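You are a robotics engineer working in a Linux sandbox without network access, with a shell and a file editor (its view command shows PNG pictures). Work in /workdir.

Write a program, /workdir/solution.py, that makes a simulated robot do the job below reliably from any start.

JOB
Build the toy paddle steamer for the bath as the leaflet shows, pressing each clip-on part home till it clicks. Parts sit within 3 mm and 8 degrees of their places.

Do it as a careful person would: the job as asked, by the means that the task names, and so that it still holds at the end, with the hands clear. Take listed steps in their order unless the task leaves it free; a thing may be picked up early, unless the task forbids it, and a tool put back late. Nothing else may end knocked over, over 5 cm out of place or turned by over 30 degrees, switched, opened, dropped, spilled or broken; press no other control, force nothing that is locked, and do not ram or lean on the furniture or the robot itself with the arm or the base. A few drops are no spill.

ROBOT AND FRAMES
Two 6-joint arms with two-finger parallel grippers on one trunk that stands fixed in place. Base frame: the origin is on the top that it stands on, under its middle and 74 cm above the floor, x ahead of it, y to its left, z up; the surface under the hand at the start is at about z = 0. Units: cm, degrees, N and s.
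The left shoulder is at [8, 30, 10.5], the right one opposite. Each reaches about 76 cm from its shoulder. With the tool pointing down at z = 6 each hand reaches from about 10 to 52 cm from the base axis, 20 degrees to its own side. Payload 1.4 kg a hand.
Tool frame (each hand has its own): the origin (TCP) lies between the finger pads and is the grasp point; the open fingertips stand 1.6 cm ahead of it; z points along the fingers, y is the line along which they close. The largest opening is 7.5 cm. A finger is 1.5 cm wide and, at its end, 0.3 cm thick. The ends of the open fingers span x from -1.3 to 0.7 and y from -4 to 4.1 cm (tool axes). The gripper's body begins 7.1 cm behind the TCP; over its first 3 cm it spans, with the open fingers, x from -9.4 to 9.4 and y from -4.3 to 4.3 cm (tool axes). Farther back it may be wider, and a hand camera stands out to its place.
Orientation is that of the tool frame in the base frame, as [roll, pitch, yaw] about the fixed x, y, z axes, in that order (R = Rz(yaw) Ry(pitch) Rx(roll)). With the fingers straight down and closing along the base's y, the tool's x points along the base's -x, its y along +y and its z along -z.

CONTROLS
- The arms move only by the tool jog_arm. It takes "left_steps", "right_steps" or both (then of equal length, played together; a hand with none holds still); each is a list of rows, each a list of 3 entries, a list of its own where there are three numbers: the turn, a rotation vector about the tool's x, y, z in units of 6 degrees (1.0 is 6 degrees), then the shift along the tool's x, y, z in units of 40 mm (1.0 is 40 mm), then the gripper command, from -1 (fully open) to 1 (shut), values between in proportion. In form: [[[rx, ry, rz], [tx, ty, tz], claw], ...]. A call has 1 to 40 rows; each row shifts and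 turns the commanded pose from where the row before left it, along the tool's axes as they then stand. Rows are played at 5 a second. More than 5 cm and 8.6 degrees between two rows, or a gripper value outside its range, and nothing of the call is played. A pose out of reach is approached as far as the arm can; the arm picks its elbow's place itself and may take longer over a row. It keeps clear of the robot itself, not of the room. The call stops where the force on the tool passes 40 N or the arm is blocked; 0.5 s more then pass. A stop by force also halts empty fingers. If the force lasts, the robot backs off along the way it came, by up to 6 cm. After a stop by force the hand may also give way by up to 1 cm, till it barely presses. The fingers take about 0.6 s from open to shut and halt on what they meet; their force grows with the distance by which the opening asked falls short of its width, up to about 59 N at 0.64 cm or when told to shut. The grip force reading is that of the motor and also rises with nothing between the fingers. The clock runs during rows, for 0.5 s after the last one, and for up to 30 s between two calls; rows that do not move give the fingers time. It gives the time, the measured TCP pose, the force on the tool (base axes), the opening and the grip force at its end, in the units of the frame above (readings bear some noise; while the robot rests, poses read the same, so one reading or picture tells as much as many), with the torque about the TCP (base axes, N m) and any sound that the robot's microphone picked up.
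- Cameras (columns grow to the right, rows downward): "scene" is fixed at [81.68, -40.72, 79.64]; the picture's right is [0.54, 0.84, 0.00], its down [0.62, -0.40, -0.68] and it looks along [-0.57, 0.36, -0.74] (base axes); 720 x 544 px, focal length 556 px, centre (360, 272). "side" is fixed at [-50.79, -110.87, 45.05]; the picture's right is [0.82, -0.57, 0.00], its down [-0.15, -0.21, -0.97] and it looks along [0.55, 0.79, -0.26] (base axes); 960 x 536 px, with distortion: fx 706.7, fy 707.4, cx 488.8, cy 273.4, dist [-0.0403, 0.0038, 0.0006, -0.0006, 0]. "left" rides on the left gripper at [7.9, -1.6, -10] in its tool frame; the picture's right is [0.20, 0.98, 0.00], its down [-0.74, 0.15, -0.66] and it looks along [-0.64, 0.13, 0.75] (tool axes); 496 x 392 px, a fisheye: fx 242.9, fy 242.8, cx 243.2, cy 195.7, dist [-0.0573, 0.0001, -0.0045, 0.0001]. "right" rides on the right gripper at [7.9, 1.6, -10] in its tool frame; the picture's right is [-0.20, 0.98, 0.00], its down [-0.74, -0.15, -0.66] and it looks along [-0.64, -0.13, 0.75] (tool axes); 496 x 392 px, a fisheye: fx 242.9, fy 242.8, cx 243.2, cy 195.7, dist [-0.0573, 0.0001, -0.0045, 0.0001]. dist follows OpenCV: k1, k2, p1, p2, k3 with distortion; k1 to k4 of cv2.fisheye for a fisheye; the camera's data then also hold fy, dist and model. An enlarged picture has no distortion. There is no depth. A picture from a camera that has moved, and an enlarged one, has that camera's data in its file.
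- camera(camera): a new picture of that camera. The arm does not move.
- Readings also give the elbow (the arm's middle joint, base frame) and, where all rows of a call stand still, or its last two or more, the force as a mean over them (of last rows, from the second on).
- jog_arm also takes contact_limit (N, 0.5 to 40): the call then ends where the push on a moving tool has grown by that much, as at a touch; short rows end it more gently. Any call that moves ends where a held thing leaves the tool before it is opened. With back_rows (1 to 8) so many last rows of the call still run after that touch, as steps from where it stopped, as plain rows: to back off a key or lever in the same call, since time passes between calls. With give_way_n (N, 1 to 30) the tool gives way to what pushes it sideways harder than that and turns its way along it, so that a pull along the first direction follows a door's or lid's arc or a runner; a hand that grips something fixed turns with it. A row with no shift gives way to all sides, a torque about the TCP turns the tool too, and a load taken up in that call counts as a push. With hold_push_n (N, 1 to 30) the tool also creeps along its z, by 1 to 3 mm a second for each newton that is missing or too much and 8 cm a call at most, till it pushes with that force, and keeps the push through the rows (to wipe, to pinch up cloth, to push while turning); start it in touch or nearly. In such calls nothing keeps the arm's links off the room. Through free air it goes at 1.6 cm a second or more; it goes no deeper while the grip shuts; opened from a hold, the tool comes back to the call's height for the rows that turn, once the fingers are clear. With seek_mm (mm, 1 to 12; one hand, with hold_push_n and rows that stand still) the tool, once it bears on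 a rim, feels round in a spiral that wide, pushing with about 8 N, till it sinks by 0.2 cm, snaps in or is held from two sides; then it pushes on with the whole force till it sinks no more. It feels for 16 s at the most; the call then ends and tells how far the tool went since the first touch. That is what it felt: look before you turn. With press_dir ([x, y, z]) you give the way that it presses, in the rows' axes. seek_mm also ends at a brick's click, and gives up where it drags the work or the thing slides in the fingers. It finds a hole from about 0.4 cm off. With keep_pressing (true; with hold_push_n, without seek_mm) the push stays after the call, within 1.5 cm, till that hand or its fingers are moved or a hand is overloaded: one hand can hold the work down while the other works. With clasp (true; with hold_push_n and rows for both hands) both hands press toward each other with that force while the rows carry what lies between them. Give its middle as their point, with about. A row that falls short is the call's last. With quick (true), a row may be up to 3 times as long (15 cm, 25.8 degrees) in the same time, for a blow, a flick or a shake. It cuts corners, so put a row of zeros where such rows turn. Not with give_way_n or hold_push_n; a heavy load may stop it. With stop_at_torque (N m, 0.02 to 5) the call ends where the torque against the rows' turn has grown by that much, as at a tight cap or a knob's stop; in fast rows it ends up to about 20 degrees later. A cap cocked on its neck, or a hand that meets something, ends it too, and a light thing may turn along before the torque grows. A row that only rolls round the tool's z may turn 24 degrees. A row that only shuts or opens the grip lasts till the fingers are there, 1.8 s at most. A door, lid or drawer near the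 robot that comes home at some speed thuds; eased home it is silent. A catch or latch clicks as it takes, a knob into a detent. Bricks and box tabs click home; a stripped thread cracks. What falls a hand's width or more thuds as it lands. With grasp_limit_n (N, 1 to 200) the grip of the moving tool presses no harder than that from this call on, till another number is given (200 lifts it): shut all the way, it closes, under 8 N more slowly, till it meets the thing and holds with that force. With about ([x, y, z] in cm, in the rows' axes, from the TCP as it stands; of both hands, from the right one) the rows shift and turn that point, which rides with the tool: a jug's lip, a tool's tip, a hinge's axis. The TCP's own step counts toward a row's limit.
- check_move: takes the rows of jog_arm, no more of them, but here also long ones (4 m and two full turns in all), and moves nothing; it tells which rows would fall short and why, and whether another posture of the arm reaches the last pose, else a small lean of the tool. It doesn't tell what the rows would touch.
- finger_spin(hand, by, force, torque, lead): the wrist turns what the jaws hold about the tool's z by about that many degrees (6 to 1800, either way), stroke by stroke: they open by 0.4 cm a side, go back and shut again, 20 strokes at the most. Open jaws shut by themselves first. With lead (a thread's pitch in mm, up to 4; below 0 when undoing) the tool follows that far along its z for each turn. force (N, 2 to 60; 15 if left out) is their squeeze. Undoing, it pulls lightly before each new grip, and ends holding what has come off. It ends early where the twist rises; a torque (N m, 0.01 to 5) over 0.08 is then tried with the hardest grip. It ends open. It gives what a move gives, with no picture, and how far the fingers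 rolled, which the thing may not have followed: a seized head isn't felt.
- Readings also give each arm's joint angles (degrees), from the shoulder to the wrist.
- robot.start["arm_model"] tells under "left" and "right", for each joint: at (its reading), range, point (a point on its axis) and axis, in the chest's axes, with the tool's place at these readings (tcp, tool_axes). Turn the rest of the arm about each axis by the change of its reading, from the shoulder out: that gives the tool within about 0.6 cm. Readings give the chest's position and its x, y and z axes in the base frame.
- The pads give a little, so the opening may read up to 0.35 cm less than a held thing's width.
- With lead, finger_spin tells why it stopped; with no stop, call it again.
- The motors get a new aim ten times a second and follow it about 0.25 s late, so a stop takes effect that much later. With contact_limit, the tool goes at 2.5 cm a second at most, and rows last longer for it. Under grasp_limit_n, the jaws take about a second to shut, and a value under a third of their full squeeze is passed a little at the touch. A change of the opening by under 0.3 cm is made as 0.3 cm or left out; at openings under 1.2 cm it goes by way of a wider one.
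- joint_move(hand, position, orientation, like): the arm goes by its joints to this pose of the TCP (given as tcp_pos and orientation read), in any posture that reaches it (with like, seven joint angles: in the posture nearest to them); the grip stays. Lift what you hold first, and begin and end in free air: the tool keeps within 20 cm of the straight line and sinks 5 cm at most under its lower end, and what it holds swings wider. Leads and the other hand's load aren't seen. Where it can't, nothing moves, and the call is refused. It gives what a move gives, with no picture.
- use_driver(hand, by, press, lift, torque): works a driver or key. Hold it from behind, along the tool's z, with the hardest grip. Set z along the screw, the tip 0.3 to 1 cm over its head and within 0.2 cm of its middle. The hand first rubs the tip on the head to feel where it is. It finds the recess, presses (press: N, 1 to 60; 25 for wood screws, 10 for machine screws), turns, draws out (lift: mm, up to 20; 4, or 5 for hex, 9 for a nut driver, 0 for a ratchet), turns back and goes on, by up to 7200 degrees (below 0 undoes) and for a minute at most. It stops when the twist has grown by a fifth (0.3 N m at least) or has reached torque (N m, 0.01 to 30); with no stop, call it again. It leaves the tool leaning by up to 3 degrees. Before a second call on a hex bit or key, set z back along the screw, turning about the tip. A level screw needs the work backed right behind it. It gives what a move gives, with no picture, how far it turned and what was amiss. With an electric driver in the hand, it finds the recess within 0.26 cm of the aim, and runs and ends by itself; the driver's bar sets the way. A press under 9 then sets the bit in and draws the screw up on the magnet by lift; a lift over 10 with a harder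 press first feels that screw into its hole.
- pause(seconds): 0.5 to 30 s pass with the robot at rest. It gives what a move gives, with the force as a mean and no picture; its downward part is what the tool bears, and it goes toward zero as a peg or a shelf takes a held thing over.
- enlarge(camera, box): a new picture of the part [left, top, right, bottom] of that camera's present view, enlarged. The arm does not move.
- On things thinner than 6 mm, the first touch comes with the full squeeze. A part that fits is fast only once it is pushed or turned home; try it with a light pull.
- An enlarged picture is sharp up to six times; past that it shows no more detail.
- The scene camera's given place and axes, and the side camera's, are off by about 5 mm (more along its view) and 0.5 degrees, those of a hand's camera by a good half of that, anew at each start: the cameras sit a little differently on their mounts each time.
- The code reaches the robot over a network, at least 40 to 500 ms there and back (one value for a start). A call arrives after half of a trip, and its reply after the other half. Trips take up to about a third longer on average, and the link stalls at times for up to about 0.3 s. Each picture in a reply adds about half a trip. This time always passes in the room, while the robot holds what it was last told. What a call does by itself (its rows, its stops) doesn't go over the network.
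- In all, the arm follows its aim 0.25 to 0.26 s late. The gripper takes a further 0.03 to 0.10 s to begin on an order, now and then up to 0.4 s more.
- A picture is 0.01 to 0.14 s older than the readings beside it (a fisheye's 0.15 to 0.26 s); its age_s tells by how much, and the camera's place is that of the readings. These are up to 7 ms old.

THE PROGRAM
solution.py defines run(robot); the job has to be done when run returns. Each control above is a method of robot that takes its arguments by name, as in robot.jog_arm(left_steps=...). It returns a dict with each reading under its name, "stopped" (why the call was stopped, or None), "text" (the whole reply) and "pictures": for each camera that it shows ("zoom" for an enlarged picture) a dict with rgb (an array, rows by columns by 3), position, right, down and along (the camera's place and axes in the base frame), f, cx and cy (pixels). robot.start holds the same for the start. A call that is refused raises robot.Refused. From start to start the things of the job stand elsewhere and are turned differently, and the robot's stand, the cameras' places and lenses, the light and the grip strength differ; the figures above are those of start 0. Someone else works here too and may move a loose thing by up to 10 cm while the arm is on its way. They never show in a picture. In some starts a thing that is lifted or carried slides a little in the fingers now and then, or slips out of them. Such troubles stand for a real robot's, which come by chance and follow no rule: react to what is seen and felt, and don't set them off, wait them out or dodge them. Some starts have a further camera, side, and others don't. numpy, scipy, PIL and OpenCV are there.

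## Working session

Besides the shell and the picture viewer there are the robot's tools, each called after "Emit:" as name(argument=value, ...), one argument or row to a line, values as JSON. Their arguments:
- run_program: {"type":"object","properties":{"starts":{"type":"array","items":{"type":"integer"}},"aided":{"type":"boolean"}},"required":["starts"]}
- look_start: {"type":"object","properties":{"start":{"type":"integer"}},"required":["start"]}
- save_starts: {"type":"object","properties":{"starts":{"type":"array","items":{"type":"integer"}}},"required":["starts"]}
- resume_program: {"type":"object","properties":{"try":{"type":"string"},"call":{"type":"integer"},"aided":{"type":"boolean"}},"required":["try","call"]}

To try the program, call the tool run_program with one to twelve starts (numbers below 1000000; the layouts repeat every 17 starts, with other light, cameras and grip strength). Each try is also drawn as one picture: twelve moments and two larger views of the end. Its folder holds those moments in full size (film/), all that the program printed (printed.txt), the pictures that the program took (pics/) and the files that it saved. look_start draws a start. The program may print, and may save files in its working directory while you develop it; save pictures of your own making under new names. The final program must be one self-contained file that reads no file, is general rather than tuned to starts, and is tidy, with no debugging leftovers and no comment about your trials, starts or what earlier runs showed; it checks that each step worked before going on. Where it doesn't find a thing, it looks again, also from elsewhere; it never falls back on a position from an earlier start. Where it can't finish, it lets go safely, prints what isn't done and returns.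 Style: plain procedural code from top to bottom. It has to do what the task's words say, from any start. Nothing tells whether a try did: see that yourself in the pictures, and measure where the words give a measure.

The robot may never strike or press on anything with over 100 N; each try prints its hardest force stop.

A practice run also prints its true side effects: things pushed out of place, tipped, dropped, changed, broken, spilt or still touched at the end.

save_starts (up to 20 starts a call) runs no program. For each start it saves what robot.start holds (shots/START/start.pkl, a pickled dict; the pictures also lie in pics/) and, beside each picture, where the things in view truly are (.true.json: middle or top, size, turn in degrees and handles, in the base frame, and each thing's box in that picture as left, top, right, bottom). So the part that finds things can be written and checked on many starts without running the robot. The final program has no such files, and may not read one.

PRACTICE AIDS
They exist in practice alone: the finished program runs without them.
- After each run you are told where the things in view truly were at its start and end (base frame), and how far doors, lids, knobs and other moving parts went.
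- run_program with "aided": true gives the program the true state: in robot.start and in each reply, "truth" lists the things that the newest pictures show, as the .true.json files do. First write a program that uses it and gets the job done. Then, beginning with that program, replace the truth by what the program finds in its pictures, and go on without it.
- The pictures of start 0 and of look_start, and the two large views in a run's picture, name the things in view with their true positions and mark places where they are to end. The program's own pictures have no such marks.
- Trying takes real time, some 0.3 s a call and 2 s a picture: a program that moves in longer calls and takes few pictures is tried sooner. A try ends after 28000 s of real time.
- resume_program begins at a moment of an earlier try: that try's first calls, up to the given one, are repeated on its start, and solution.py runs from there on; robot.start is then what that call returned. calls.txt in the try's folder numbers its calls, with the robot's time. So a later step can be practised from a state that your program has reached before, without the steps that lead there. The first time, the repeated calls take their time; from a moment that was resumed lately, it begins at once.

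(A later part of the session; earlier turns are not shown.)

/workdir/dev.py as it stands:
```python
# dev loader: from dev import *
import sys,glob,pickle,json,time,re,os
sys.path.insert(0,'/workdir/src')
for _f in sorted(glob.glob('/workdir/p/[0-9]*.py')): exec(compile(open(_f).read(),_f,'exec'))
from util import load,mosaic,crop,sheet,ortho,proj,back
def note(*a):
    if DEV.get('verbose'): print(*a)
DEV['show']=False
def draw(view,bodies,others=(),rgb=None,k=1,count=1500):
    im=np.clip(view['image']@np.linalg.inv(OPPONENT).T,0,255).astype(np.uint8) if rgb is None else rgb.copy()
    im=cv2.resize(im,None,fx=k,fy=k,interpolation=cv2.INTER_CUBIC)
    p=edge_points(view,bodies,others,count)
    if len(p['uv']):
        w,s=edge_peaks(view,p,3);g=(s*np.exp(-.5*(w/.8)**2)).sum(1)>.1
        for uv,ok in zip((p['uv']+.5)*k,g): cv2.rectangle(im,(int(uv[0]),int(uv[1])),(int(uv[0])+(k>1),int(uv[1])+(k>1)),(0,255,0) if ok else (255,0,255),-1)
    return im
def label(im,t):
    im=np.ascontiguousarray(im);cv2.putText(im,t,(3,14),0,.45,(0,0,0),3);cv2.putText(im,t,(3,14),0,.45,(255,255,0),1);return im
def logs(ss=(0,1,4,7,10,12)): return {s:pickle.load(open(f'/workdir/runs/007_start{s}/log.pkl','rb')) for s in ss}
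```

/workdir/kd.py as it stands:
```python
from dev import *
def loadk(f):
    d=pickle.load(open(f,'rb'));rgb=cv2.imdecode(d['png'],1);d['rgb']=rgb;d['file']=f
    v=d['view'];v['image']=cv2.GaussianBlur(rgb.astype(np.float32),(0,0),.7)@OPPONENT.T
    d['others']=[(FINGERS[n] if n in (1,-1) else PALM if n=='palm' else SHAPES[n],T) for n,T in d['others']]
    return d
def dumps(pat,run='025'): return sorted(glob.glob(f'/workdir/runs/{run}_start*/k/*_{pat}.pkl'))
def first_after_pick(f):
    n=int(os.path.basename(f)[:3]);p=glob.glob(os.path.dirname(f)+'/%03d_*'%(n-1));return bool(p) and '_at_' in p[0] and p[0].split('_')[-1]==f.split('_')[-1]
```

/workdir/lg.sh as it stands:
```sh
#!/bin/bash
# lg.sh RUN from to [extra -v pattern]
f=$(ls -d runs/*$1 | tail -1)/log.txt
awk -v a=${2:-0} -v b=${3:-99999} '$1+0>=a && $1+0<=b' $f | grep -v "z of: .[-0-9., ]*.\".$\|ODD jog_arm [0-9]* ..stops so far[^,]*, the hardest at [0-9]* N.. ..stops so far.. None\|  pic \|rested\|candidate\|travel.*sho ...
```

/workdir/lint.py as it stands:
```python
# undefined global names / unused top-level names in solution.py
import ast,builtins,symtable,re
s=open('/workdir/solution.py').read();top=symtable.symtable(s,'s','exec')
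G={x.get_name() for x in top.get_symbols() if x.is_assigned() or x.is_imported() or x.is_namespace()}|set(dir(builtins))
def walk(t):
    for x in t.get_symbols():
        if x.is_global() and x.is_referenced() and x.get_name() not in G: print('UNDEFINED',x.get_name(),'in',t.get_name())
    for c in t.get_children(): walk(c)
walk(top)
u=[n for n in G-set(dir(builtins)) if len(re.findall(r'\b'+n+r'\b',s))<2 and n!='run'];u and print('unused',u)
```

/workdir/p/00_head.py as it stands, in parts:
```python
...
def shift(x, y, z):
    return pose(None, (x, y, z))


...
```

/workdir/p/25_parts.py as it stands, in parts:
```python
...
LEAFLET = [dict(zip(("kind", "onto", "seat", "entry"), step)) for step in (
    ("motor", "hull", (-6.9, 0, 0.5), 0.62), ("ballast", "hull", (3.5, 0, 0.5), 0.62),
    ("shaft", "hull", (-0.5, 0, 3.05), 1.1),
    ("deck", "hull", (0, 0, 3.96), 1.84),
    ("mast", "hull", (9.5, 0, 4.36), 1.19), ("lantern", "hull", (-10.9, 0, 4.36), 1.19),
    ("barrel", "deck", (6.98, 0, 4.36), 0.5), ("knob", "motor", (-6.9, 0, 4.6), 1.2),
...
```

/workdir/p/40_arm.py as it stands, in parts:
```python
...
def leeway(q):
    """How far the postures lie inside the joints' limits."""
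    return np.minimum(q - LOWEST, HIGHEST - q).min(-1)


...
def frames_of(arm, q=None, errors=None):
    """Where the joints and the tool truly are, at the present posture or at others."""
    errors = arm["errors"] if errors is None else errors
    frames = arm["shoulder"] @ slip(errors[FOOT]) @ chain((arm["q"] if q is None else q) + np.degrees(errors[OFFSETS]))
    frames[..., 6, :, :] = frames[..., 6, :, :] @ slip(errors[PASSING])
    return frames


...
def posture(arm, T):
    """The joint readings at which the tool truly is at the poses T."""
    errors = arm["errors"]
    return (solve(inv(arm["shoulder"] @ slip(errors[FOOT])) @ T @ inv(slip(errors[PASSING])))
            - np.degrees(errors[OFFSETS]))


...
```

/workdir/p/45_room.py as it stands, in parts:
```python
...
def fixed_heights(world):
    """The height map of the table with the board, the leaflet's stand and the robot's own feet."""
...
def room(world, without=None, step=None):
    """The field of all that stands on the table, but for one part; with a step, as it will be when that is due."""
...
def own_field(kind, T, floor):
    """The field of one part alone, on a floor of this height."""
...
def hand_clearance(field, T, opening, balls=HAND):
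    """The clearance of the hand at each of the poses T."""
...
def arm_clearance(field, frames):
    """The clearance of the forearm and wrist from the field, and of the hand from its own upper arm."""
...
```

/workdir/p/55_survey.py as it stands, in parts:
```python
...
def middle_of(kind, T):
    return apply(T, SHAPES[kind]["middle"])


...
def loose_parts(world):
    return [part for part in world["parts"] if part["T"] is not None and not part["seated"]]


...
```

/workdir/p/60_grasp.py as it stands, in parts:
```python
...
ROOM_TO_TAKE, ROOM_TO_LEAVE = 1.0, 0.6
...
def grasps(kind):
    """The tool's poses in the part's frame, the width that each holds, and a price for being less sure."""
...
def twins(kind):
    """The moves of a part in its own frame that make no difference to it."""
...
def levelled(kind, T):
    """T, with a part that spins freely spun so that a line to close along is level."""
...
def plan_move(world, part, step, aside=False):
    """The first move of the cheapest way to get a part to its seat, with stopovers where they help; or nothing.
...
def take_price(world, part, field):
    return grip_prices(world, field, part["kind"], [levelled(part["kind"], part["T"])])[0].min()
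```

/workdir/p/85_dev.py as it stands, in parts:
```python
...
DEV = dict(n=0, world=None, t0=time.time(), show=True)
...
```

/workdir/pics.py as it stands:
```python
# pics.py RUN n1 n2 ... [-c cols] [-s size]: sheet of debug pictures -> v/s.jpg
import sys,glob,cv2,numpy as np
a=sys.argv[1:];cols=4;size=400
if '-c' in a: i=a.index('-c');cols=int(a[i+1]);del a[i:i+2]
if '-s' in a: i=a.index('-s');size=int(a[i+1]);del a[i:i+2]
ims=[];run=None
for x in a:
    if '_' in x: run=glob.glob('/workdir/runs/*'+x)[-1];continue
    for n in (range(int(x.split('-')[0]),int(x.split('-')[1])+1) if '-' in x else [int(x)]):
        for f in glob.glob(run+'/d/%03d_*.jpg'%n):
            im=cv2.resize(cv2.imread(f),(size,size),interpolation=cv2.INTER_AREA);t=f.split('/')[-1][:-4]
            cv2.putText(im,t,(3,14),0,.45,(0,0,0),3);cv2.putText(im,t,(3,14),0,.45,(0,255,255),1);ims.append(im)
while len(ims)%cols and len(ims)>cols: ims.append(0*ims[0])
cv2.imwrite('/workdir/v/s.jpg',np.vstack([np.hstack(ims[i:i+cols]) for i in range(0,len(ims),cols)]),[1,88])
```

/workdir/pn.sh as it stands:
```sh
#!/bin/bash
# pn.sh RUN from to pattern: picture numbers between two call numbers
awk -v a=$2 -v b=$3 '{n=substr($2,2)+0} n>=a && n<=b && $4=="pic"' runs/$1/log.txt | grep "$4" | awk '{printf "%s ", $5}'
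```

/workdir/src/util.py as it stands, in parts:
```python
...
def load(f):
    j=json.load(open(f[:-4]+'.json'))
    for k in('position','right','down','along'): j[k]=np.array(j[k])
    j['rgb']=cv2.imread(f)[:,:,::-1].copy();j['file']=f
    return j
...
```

View /workdir/v/s.jpg

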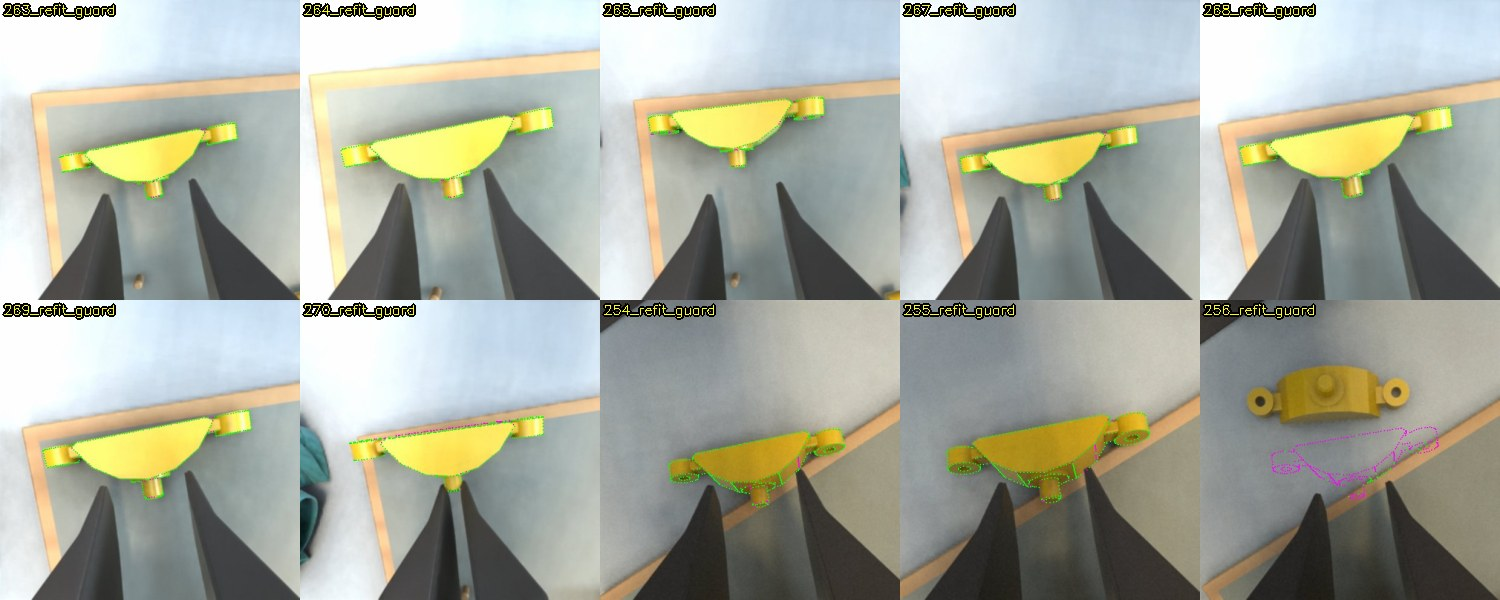

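```bash
cd /workdir && grep -n "^FINGER\b" -A14 p/20_shapes.py | head -40; cat > t36.py <<'E'
# t36.py run k : plan step k from the saved world
from dev import *
import dev
def loadw(r,k):
    w=pickle.load(open(f'/workdir/runs/{r}/w{k:02d}.pkl','rb'));w['ground']=fixed_heights(w)
    for p in w['parts']: p['failed']=0
    return w
def diag(w,part,P,lift,spare):
    kind=part['kind'];field=room(w,part);G,width,price=grasps(kind)
    T=(P@twins(kind))[:,None]@G
    twin,g=np.nonzero((T[...,2,2]<-.2)&(np.abs(T[...,2,1])<.6));T=T[twin,g]
    own=hand_clearance(own_field(kind,P,-99),T,width[g]+ROOM_TO_TAKE);hc=hand_clearance(field,T,width[g]+spare)
    txt='  n %d own %d hand %d '%(len(T),(own>.03).sum(),((own>.03)&(hc>.04)).sum())
    for a in w['arms'].values():
        q=posture(a,T);ok=(own>.03)&(hc>.04)&(leeway(q)>1);ok2=ok&(leeway(posture(a,shift(0,0,lift)@T))>1);ok3=ok2&(arm_clearance(field,frames_of(a,q))>.04)
        txt+='| %s reach %d lift %d arm %d '%(a['hand'],ok.sum(),ok2.sum(),ok3.sum())
    print(txt)
if __name__=='__main__':
    DEV['verbose']=True;k=int(sys.argv[2]);w=loadw(sys.argv[1],k);step=LEAFLET[k]
    for p in loose_parts(w):
        if p['kind']==step['kind']:
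            print(p['kind'],middle_of(p['kind'],p['T']),'x',p['T'][:3,0],'z',p['T'][:3,2],'take',take_price(w,p,room(w,p)));diag(w,p,levelled(p['kind'],p['T']),2,1.0);plan_move(w,p,step)
E
python t36.py 029_start8 10
```

```text
152:FINGER = np.array([(1.33, -0.7, 0.61, 0, 0.24), (-1.6, -3.03, 0.76, 0.05, 0.655), (-5.9, -6.9, 1.0, 0.32, 2.3),
153-                   (-6.6, -9.4, 1.0, 0.37, 2.3)])
154-
155-
156-def finger_shape():
157-    rings = [[(x, y, z) for x in (back, front) for y in (inner, outer)] for z, back, front, inner, outer in FINGER]
158-    return [convex(a + b, "hand") for a, b in zip(rings, rings[1:])]
159-
160-
guard [ 20.75 -23.03   2.03] x [-0.44  0.9  -0.  ] z [-0.9  -0.44  0.  ] take inf
  n 868 own 90 hand 10 | left reach 0 lift 0 arm 0 | right reach 0 lift 0 arm 0 
```

```bash
cd /workdir && W=130 ./lg.sh 029_start6 226 262 'allowed\|ODD\|plan' | cut -d' ' -f3- | head -34; python pics.py 029_start6 $(./pn.sh 029_start6 203 226 '') -c 5 -s 300
```

```text
#201 locate left reach 0.20 support 0.79 n 415 [-0.04 -0. -0.04] [-0. -0.06 0.02] chi 1.4
#201 settled hull 0.82 n 318 [0.17 0.01 0.1 ] [0.02 -0.03 -0.01]
#201 align [0.13 0.16 -0.11] [0.01 -0.12 -0.05] [6.3 -7.9 0.4] [-0.05 -0.78 0.73 -0.98 0.48 -0.32]
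#203 locate left reach 0.25 support 0.79 n 410 [-0.01 -0.07 -0.09] [0.02 -0. 0.03] chi 0.8
#203 settled hull 0.81 n 313 [0.15 -0.03 0.08] [0.02 -0.02 -0.01]
#203 align [-0.1 -0.01 0.21] [-0.05 -0.02 0.03] [6.9 -7. 0.5] [-0.04 -0.57 0.38 -0.79 0.45 -0.21]
#204 down 1.18 [-0.02 0.03 1.15] [6.6 -6.9 1.4]
#205 down 0.88 [0. 0.04 0.94] [5.2 -6.8 1.9]
#206 down 0.58 [0.03 -0.03 0.75] [1.9 -2.5 -1.4]
#207 down 0.28 [0.02 0.02 0.39] [4.2 -5.4 1.4]
#208 down -0.02 [0.03 -0.01 0.07] [6.2 -7.3 1.1]
#209 down -0.32 [0.03 0. -0.05] [3.2 -4.3 3.7]
#210 down -0.62 [0.02 -0. -0.08] [4.2 -6. 6.3]
#211 refit shaft support 0.81 n 311 [0.01 0.02 0.01] [0.01 -0.01 0.01]
#212 boat support 0.81 [0.02 0.05 -0.07] [-0. 0.05 -0.12]
#212 settled hull 0.83 n 335 [0.07 -0.03 0.04] [0.02 -0.02 -0. ]
#212 touch [-0.35 -0.34 0.26] [0.03 -0.08 0.05] entry 1.10 aim [0. 0. 0.] [4.2 -6. 6.3]
#213 press 8.00 [-0.03 -0.06 -0.13] [-4.2 6.3 -0.6] low -0.10
#214 press 10.00 [-0.05 0. -0.2 ] [2.6 -3.9 11.2] low -0.10
#216 refit shaft support 0.81 n 316 [-0.03 0.1 0.05] [-0. 0.01 -0. ]
#217 boat support 0.79 [-0.09 -0.06 -0.19] [-0.04 0.01 -0.01]
#217 settled hull 0.83 n 323 [0.14 0.04 0.13] [0.02 -0.03 -0.01]
#217 pressed False True
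#220 locate left reach 0.41 support 0.30 n 532 [0. -0.33 0.6 ] [-0.32 -0.02 0.32] chi 27.0
#221 refit shaft support 0.32 n 356 [0.59 1.54 0.79] [-0.18 0.13 0.21]
#221 IS ON? shaft 0.29 free 0.00 colour 0.41 [1.44 0.94 -0.18] [0.01 0.03 -0.22] False False
#221 LOST shaft
#221 FIND shaft [44.12 -8.66 3.95]
#223 locate left reach 0.46 support 0.77 n 575 [-0.1 -0.22 -0.26] [0.01 0.13 0.16] chi 5.4
#225 identify [44.12 -8.66 2.3 ] [('shaft', '0.74')]
#229 locate right reach 0.44 support 0.67 n 629 [-0.28 0.53 -0.19] [-0.06 0.09 0.02] chi 9.0
#230 refit shaft support 0.77 n 361 [-0.23 -0.84 -0.07] [0.05 0.03 0.03]
#230 off [-0.26 -0.58 2.21] gap 0.37 spare 2.2 True
```

View /workdir/v/s.jpg

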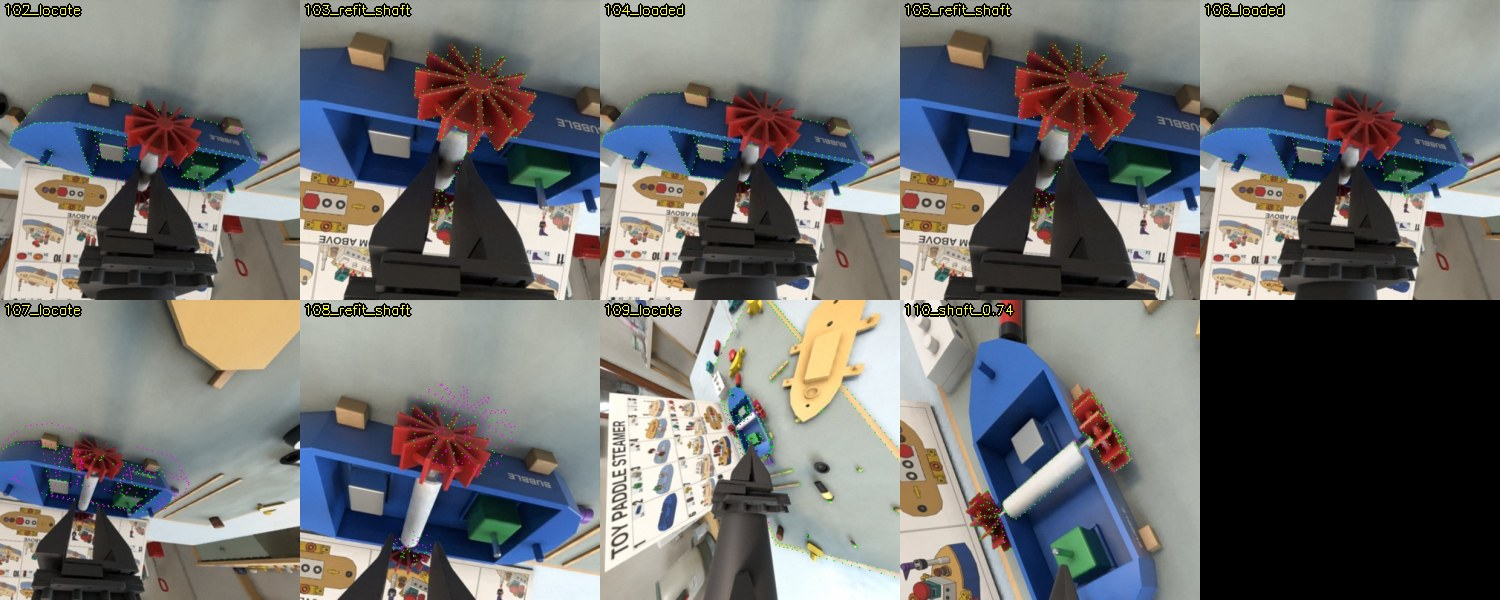

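```bash
cd /workdir && ls runs/029_start6/pics | sed -n 1,6p; ls runs/029_start6/pics | wc -l; ls runs/029_start6/pics | grep -E "^(21[67]|22[01])"; sed -n '/^def given_camera/,/^def rays/p' p/30_fit.py; python - <<'E'
from dev import *
from kd import *
for f in sorted(glob.glob('runs/029_start6/k/*on_shaft*')):
    d=pickle.load(open(f,'rb'));print(f,d['call'],d['tool'][:3,3],d['view']['T'][:3,3])
for f in sorted(glob.glob('runs/029_start6/pics/2[12]*.json'))[:14]: 
    j=json.load(open(f));print(f[-18:],j.get('position'),j.get('along'),j.get('age_s'))
E
```

```text
000_left.json
000_left.png
000_right.json
000_right.png
000_scene.json
000_scene.png
1038
221_zoom.json
221_zoom.png
def given_camera(picture):
    u, _, vt = np.linalg.svd(np.array([picture["right"], picture["down"], picture["along"]]).T)
    return pose(u @ vt, picture["position"])


def pixels(view, X):
    """Where points in the camera's frame fall in the picture."""
    return view["f"] * X[..., :2] / np.maximum(X[..., 2:], 0.3) + view["c"]


def project(view, points):
    return pixels(view, apply(inv(view["T"]), points))


def rays(view, uv):
runs/029_start6/k/027_on_shaft.pkl 221 [44.61 -9.41  8.95] [ 33.57 -11.83  15.25]
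runs/029_start6/k/034_on_shaft.pkl 262 [44.23 -8.75  8.77] [34.39 -7.95 17.27]
pics/210_zoom.json [32.14, 10.15, 16.89] [0.8782, 0.1773, -0.4442] 0.182
pics/211_zoom.json [32.15, 10.15, 16.88] [0.8786, 0.177, -0.4436] 0.175
pics/214_zoom.json [31.81, 10.28, 15.07] [0.8784, 0.1859, -0.4403] 0.181
pics/221_zoom.json [32.05, 9.97, 13.1] [0.882, 0.2014, -0.426] 0.182
pics/223_zoom.json [30.35, -10.33, 15.29] [0.8749, 0.1486, -0.4609] 0.171
pics/225_zoom.json [30.35, -10.33, 15.29] [0.8749, 0.1487, -0.4609] 0.187
pics/227_zoom.json [30.58, -10.18, 13.74] [0.871, 0.1553, -0.4661] 0.199
pics/229_zoom.json [30.55, -10.61, 13.69] [0.8757, 0.1552, -0.4574] 0.168
```

```bash
cd /workdir && python - <<'E'
from dev import *
R='runs/029_start6'
calls=[l.split() for l in open(R+'/calls.txt')];en=[int(c[0]) for c in calls if c[-1]=='enlarge'];zs=sorted(glob.glob(R+'/pics/*zoom.json'),key=lambda f:int(f.split('/')[-1].split('_')[0]))
print(len(en),len(zs));m=dict(zip(en,zs))
for f in sorted(glob.glob(R+'/k/*'))[20:34]:
    d=pickle.load(open(f,'rb'));j=json.load(open(m[d['call']]));print(f.split('/')[-1],d['call'],d['view']['T'][:3,3]-j['position'])
E
```

```text
515 515
021_at_shaft.pkl 185 [ 0.96 -1.29 -0.47]
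022_at_shaft.pkl 187 [ 0.91 -1.26 -0.47]
023_hand_shaft.pkl 194 [ 1.05 -1.27 -0.62]
024_hand_shaft.pkl 197 [ 2.36 -0.94 -1.04]
025_hand_shaft.pkl 211 [ 2.46 -0.83 -1.17]
026_hand_shaft.pkl 216 [ 2.45 -0.84 -1.13]
027_on_shaft.pkl 221 [ 2.44 -0.94 -1.12]
028_at_shaft.pkl 230 [ 1.24 -2.21 -0.54]
029_at_shaft.pkl 232 [ 1.09 -2.07 -0.41]
030_hand_shaft.pkl 239 [ 1.27 -1.93 -0.49]
031_hand_shaft.pkl 242 [ 1.3  -2.26 -0.66]
032_hand_shaft.pkl 252 [ 1.34 -2.32 -0.51]
033_hand_shaft.pkl 257 [ 1.37 -2.25 -0.5 ]
034_on_shaft.pkl 262 [ 1.32 -2.39 -0.53]
```

```bash
cd /workdir; wc -l p/*.py; cat build.py; cat rep.py
```

```text
    95 p/00_head.py
   108 p/10_mesh.py
   160 p/20_shapes.py
    29 p/25_parts.py
   202 p/30_fit.py
   200 p/35_search.py
   167 p/40_arm.py
   188 p/45_room.py
   168 p/50_look.py
   301 p/55_survey.py
   200 p/60_grasp.py
   128 p/63_close.py
   221 p/65_hold.py
   215 p/70_seat.py
   120 p/80_job.py
    71 p/85_dev.py
    25 p/90_run.py
  2598 total
import sys,glob,re
# build.py dev [main file] | final
dev=sys.argv[1]=='dev';out=''
files=[f for f in sorted(glob.glob('/workdir/p/[0-8]*.py')) if dev or 'dev' not in f]+[sys.argv[2] if len(sys.argv)>2 else '/workdir/p/90_run.py']
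for f in files:
    s=open(f).read().rstrip('\n')+'\n\n\n'
    if not dev: s=''.join(l for l in s.splitlines(True) if '#DEV' not in l)
    out+=s
import os
if dev: out+='RESUME = %r\n'%(eval(os.environ.get('RES','None')),)
if dev: out+='''_run = run


def run(robot):
    import traceback
    try:
        _run(Spy(robot))
    except Exception:
        note(traceback.format_exc());print("CRASH", traceback.format_exc().splitlines()[-1])
'''
out=out.rstrip('\n')+'\n';compile(out,'solution.py','exec');open('/workdir/solution.py','w').write(out);print(len(out.splitlines()),'lines')
exec(open('/workdir/lint.py').read())
import re
def setfn(text,file='/workdir/p/20_shapes.py'):
    s=open(file).read()
    for t in re.split(r'\n\n\n(?=def )',text.strip('\n')):
        fn=re.match(r'def (\w+)\(',t).group(1);m=re.search(r'^def '+fn+r'\(',s,re.M)
        if m is None: s=s.rstrip('\n')+'\n\n\n'+t+'\n\n\n';continue
        a=m.start();b=s.find('\n\n\n',a);b=len(s.rstrip('\n')) if b<0 else b
        s=s[:a]+t+s[b:]
    open(file,'w').write(s.rstrip('\n')+'\n\n\n')
def sub(file,a,b,n=1):
    file='/workdir/'+file;s=open(file).read();assert s.count(a)>=1,('missing',a);assert n==0 or s.count(a)==n,(s.count(a),a);open(file,'w').write(s.replace(a,b))
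```

```bash
cd /workdir; cat p/00_head.py p/10_mesh.py p/25_parts.py
```

```text
"""Builds the toy paddle steamer with two arms, guided by models of its parts that are fitted to camera pictures.

Lengths are in cm and angles in degrees. A pose is a 4x4 matrix. The boat's frame has x toward the bow and z up.
"""
import os
import time
from functools import cache

for _name in ("OPENBLAS_NUM_THREADS", "OMP_NUM_THREADS"):
    os.environ.setdefault(_name, "1")

import cv2
import numpy as np
from scipy.spatial import ConvexHull
from scipy.spatial.transform import Rotation

cv2.setNumThreads(1)


# ---------------------------------------------------------------- poses

def rx(a):
    c, s = np.cos(np.radians(a)), np.sin(np.radians(a))
    return np.array([[1, 0, 0], [0, c, -s], [0, s, c]])


def ry(a):
    c, s = np.cos(np.radians(a)), np.sin(np.radians(a))
    return np.array([[c, 0, s], [0, 1, 0], [-s, 0, c]])


def rz(a):
    c, s = np.cos(np.radians(a)), np.sin(np.radians(a))
    return np.array([[c, -s, 0], [s, c, 0], [0, 0, 1]])


def pose(R=None, p=(0, 0, 0)):
    T = np.eye(4)
    if R is not None:
        T[:3, :3] = R
    T[:3, 3] = p
    return T


def shift(x, y, z):
    return pose(None, (x, y, z))


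def inv(T):
    return pose(T[:3, :3].T, -T[:3, :3].T @ T[:3, 3])


def apply(T, points):
    return np.asarray(points, float) @ T[:3, :3].T + T[:3, 3]


def rot(vector):
    return Rotation.from_rotvec(vector).as_matrix()


def rotvec(R):
    return Rotation.from_matrix(R).as_rotvec()


def angle(R):
    return np.degrees(np.arccos(np.clip((np.trace(R[:3, :3]) - 1) / 2, -1, 1)))


def norm(v):
    return np.linalg.norm(v, axis=-1)


def unit(v):
    return np.asarray(v, float) / np.maximum(norm(v), 1e-12)[..., None]


def turn_between(a, b):
    """The smallest rotation that takes direction a to direction b."""
    axis = np.cross(a, b)
    if norm(axis) < 1e-9:
        return np.eye(3) if np.dot(a, b) > 0 else rot(np.pi * unit(np.cross(a, [0.6, 0.7, 0.4])))
    return rot(unit(axis) * np.arctan2(norm(axis), np.dot(a, b)))


def nudge(T, d, pivot):
    """T turned by the rotation vector d[:3] about the point pivot, and shifted by d[3:]."""
    R = rot(d[:3])
    return pose(R, pivot - R @ pivot + d[3:]) @ T


def difference(T, T0, local):
    """The turn and the shift of the body's point local that lead from T0 to T."""
    return np.r_[rotvec(T[:3, :3] @ T0[:3, :3].T), apply(T, local) - apply(T0, local)]


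# ---------------------------------------------------------------- meshes

COLOURS = ("none", "blue", "green", "steel", "white", "red", "tan", "black", "cream", "brown", "yellow", "teal",
           "orange", "purple", "glass", "wood", "mat", "hand")


def lathe(profile, colours, n=28):
    """A solid of revolution; the profile (radius, height) runs up its outside."""
    a = np.arange(n) * 2 * np.pi / n
    colours = [colours] * len(profile) if isinstance(colours, str) else colours
    V, rings, F, C = [], [], [], []
    for k, (r, z) in enumerate(profile):
        if k and profile[k] == profile[0]:
            rings.append(rings[0])
        elif r == 0:
            rings.append([len(V)] * n)
            V.append((0, 0, z))
        else:
            rings.append(list(range(len(V), len(V) + n)))
            V.extend(zip(1.004 * r * np.cos(a), 1.004 * r * np.sin(a), [z] * n))
    for low, high, colour in zip(rings, rings[1:], colours):
        for i in range(n):
            for f in ((low[i - 1], low[i], high[i]), (low[i - 1], high[i], high[i - 1])):
                if len(set(f)) == 3:
                    F.append(f)
                    C.append(COLOURS.index(colour))
    return np.array(V, float), np.array(F), np.array(C)


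def convex(points, colour):
    V = np.array(points, float)
    hull = ConvexHull(V)
    F = hull.simplices.copy()
    flipped = (np.cross(V[F[:, 1]] - V[F[:, 0]], V[F[:, 2]] - V[F[:, 0]]) * hull.equations[:, :3]).sum(1) < 0
    F[flipped] = F[flipped, ::-1]
    return V, F, np.full(len(F), COLOURS.index(colour))


def prism(outline, z0, z1, colour):
    return convex([(x, y, z) for z in (z0, z1) for x, y in outline], colour)


def slab(outline, y0, y1, colour):
    return convex([(x, y, z) for y in (y0, y1) for x, z in outline], colour)


def box(x0, x1, y0, y1, z0, z1, colour, bevel=0):
    arcs = unit([(u, v, 5 - u - v) for u in range(6) for v in range(6 - u)]) if bevel else np.ones((1, 3))
    corners = [(x + i * bevel * u, y + j * bevel * v, z + k * bevel * w)
               for x, i in ((x0, 1), (x1, -1)) for y, j in ((y0, 1), (y1, -1)) for z, k in ((z0, 1), (z1, -1))
               for u, v, w in 1 - arcs]
    return convex(corners, colour)


def pin(x, y, r, z0, z1, colour, chamfer=0.08):
    return put(lathe([(0, z0), (r, z0), (r, z1 - chamfer), (r - chamfer, z1), (0, z1)], colour, 20), shift(x, y, 0))


def patch(outline, colour):
    """A flat mark that faces up; its outline runs counter-clockwise."""
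    n = len(outline)
    return (np.array([(x, y, 0.003) for x, y in outline]), np.array([(0, i, i + 1) for i in range(1, n - 1)]),
            np.full(n - 2, COLOURS.index(colour)))


def spot(r, colour):
    return patch([(r * np.cos(a), r * np.sin(a)) for a in np.arange(20) * np.pi / 10], colour)


def oblong(w, h, colour):
    return patch([(-w / 2, -h / 2), (w / 2, -h / 2), (w / 2, h / 2), (-w / 2, h / 2)], colour)


def put(solid, T):
    return apply(T, solid[0]), solid[1], solid[2]


def twice(*solids):
    """The solids and their copies turned half round z."""
    return [put(s, pose(rz(a))) for s in solids for a in (0, 180)]


def mirrored(*solids):
    """The solids and their mirror images across y = 0."""
    return list(solids) + [(V * [1, -1, 1], F[:, ::-1], C) for V, F, C in solids]


def mesh(solids):
    """Joins solids and lists their edges, each with the faces on its two sides."""
    starts = np.cumsum([0] + [len(s[0]) for s in solids])
    V = np.vstack([s[0] for s in solids])
    F = np.vstack([s[1] + k for s, k in zip(solids, starts)])
    C = np.concatenate([s[2] for s in solids])
    cross = np.cross(V[F[:, 1]] - V[F[:, 0]], V[F[:, 2]] - V[F[:, 0]])
    N = unit(cross)
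    sides = {}
    for k, (a, b, c) in enumerate(F.tolist()):
        for edge in ((a, b), (b, c), (c, a)):
            sides.setdefault((min(edge), max(edge)), []).append(k)
    E, EF = np.array(list(sides)), np.array([(f[0], f[-1]) for f in sides.values()])
    bend = (N[EF[:, 0]] * N[EF[:, 1]]).sum(1)
    sharp = (bend < 0.94) | (C[EF[:, 0]] != C[EF[:, 1]]) | (EF[:, 0] == EF[:, 1])
    keep = sharp | (bend < 0.9999)
    middle = (V.min(0) + V.max(0)) / 2
    return dict(V=V, F=F, C=C, N=N, area=norm(cross) / 2, E=E[keep], EF=EF[keep], sharp=sharp[keep],
                middle=middle, radius=norm(V - middle).max())


SHAPES = {name: mesh(solids) for name, solids in dict(
    hull=hull_shape(), deck=deck_shape(), motor=motor_shape(), ballast=ballast_shape(), shaft=shaft_shape(),
    mast=mast_shape(), lantern=lantern_shape(), barrel=barrel_shape(), knob=knob_shape(), cabin=cabin_shape(),
    guard=guard_shape(), wheelhouse=wheelhouse_shape(), funnel=funnel_shape(), ring=ring_shape(), roof=roof_shape(),
    basket=basket_shape(), flag=flag_shape(), board=board_shape()).items()}
FINGERS = {1: mesh(finger_shape()), -1: mesh(mirrored(*finger_shape())[3:])}
PALM = mesh([box(-9.6, 2.0, -4.4, 4.4, -9, -5.9, "hand")])
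ROUND = ("mast", "lantern", "barrel", "funnel", "ring", "roof", "basket")
HERE = np.eye(4)
UP = np.array([0, 0, 1.0])
BOARD_TOP = 0.9

# The leaflet's steps in their order: the part, what takes it, its seat in the boat's frame,
# and how far above the seat it comes free.
LEAFLET = [dict(zip(("kind", "onto", "seat", "entry"), step)) for step in (
    ("motor", "hull", (-6.9, 0, 0.5), 0.62), ("ballast", "hull", (3.5, 0, 0.5), 0.62),
    ("shaft", "hull", (-0.5, 0, 3.05), 1.1),
    ("deck", "hull", (0, 0, 3.96), 1.84),
    ("mast", "hull", (9.5, 0, 4.36), 1.19), ("lantern", "hull", (-10.9, 0, 4.36), 1.19),
    ("barrel", "deck", (6.98, 0, 4.36), 0.5), ("knob", "motor", (-6.9, 0, 4.6), 1.2),
    ("cabin", "deck", (0.4, 0, 4.36), 1.16),
    ("guard", "deck", (-0.5, 5.5, 4.36), 0.69), ("guard", "deck", (-0.5, -5.5, 4.36), 0.69),
    ("wheelhouse", "cabin", (3.5, 0, 7.34), 0.7),
    ("funnel", "cabin", (0.1, 0, 7.34), 1.02), ("funnel", "cabin", (-2.9, 0, 7.34), 1.02),
    ("ring", "guard", (-0.5, 5.5, 6.44), 0.9), ("ring", "guard", (-0.5, -5.5, 6.44), 0.9),
    ("roof", "wheelhouse", (3.5, 0, 9.72), 0.61),
    ("basket", "mast", (9.5, 0, 9.86), 3.69), ("flag", "mast", (9.5, 0, 12.35), 1.2))]
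```

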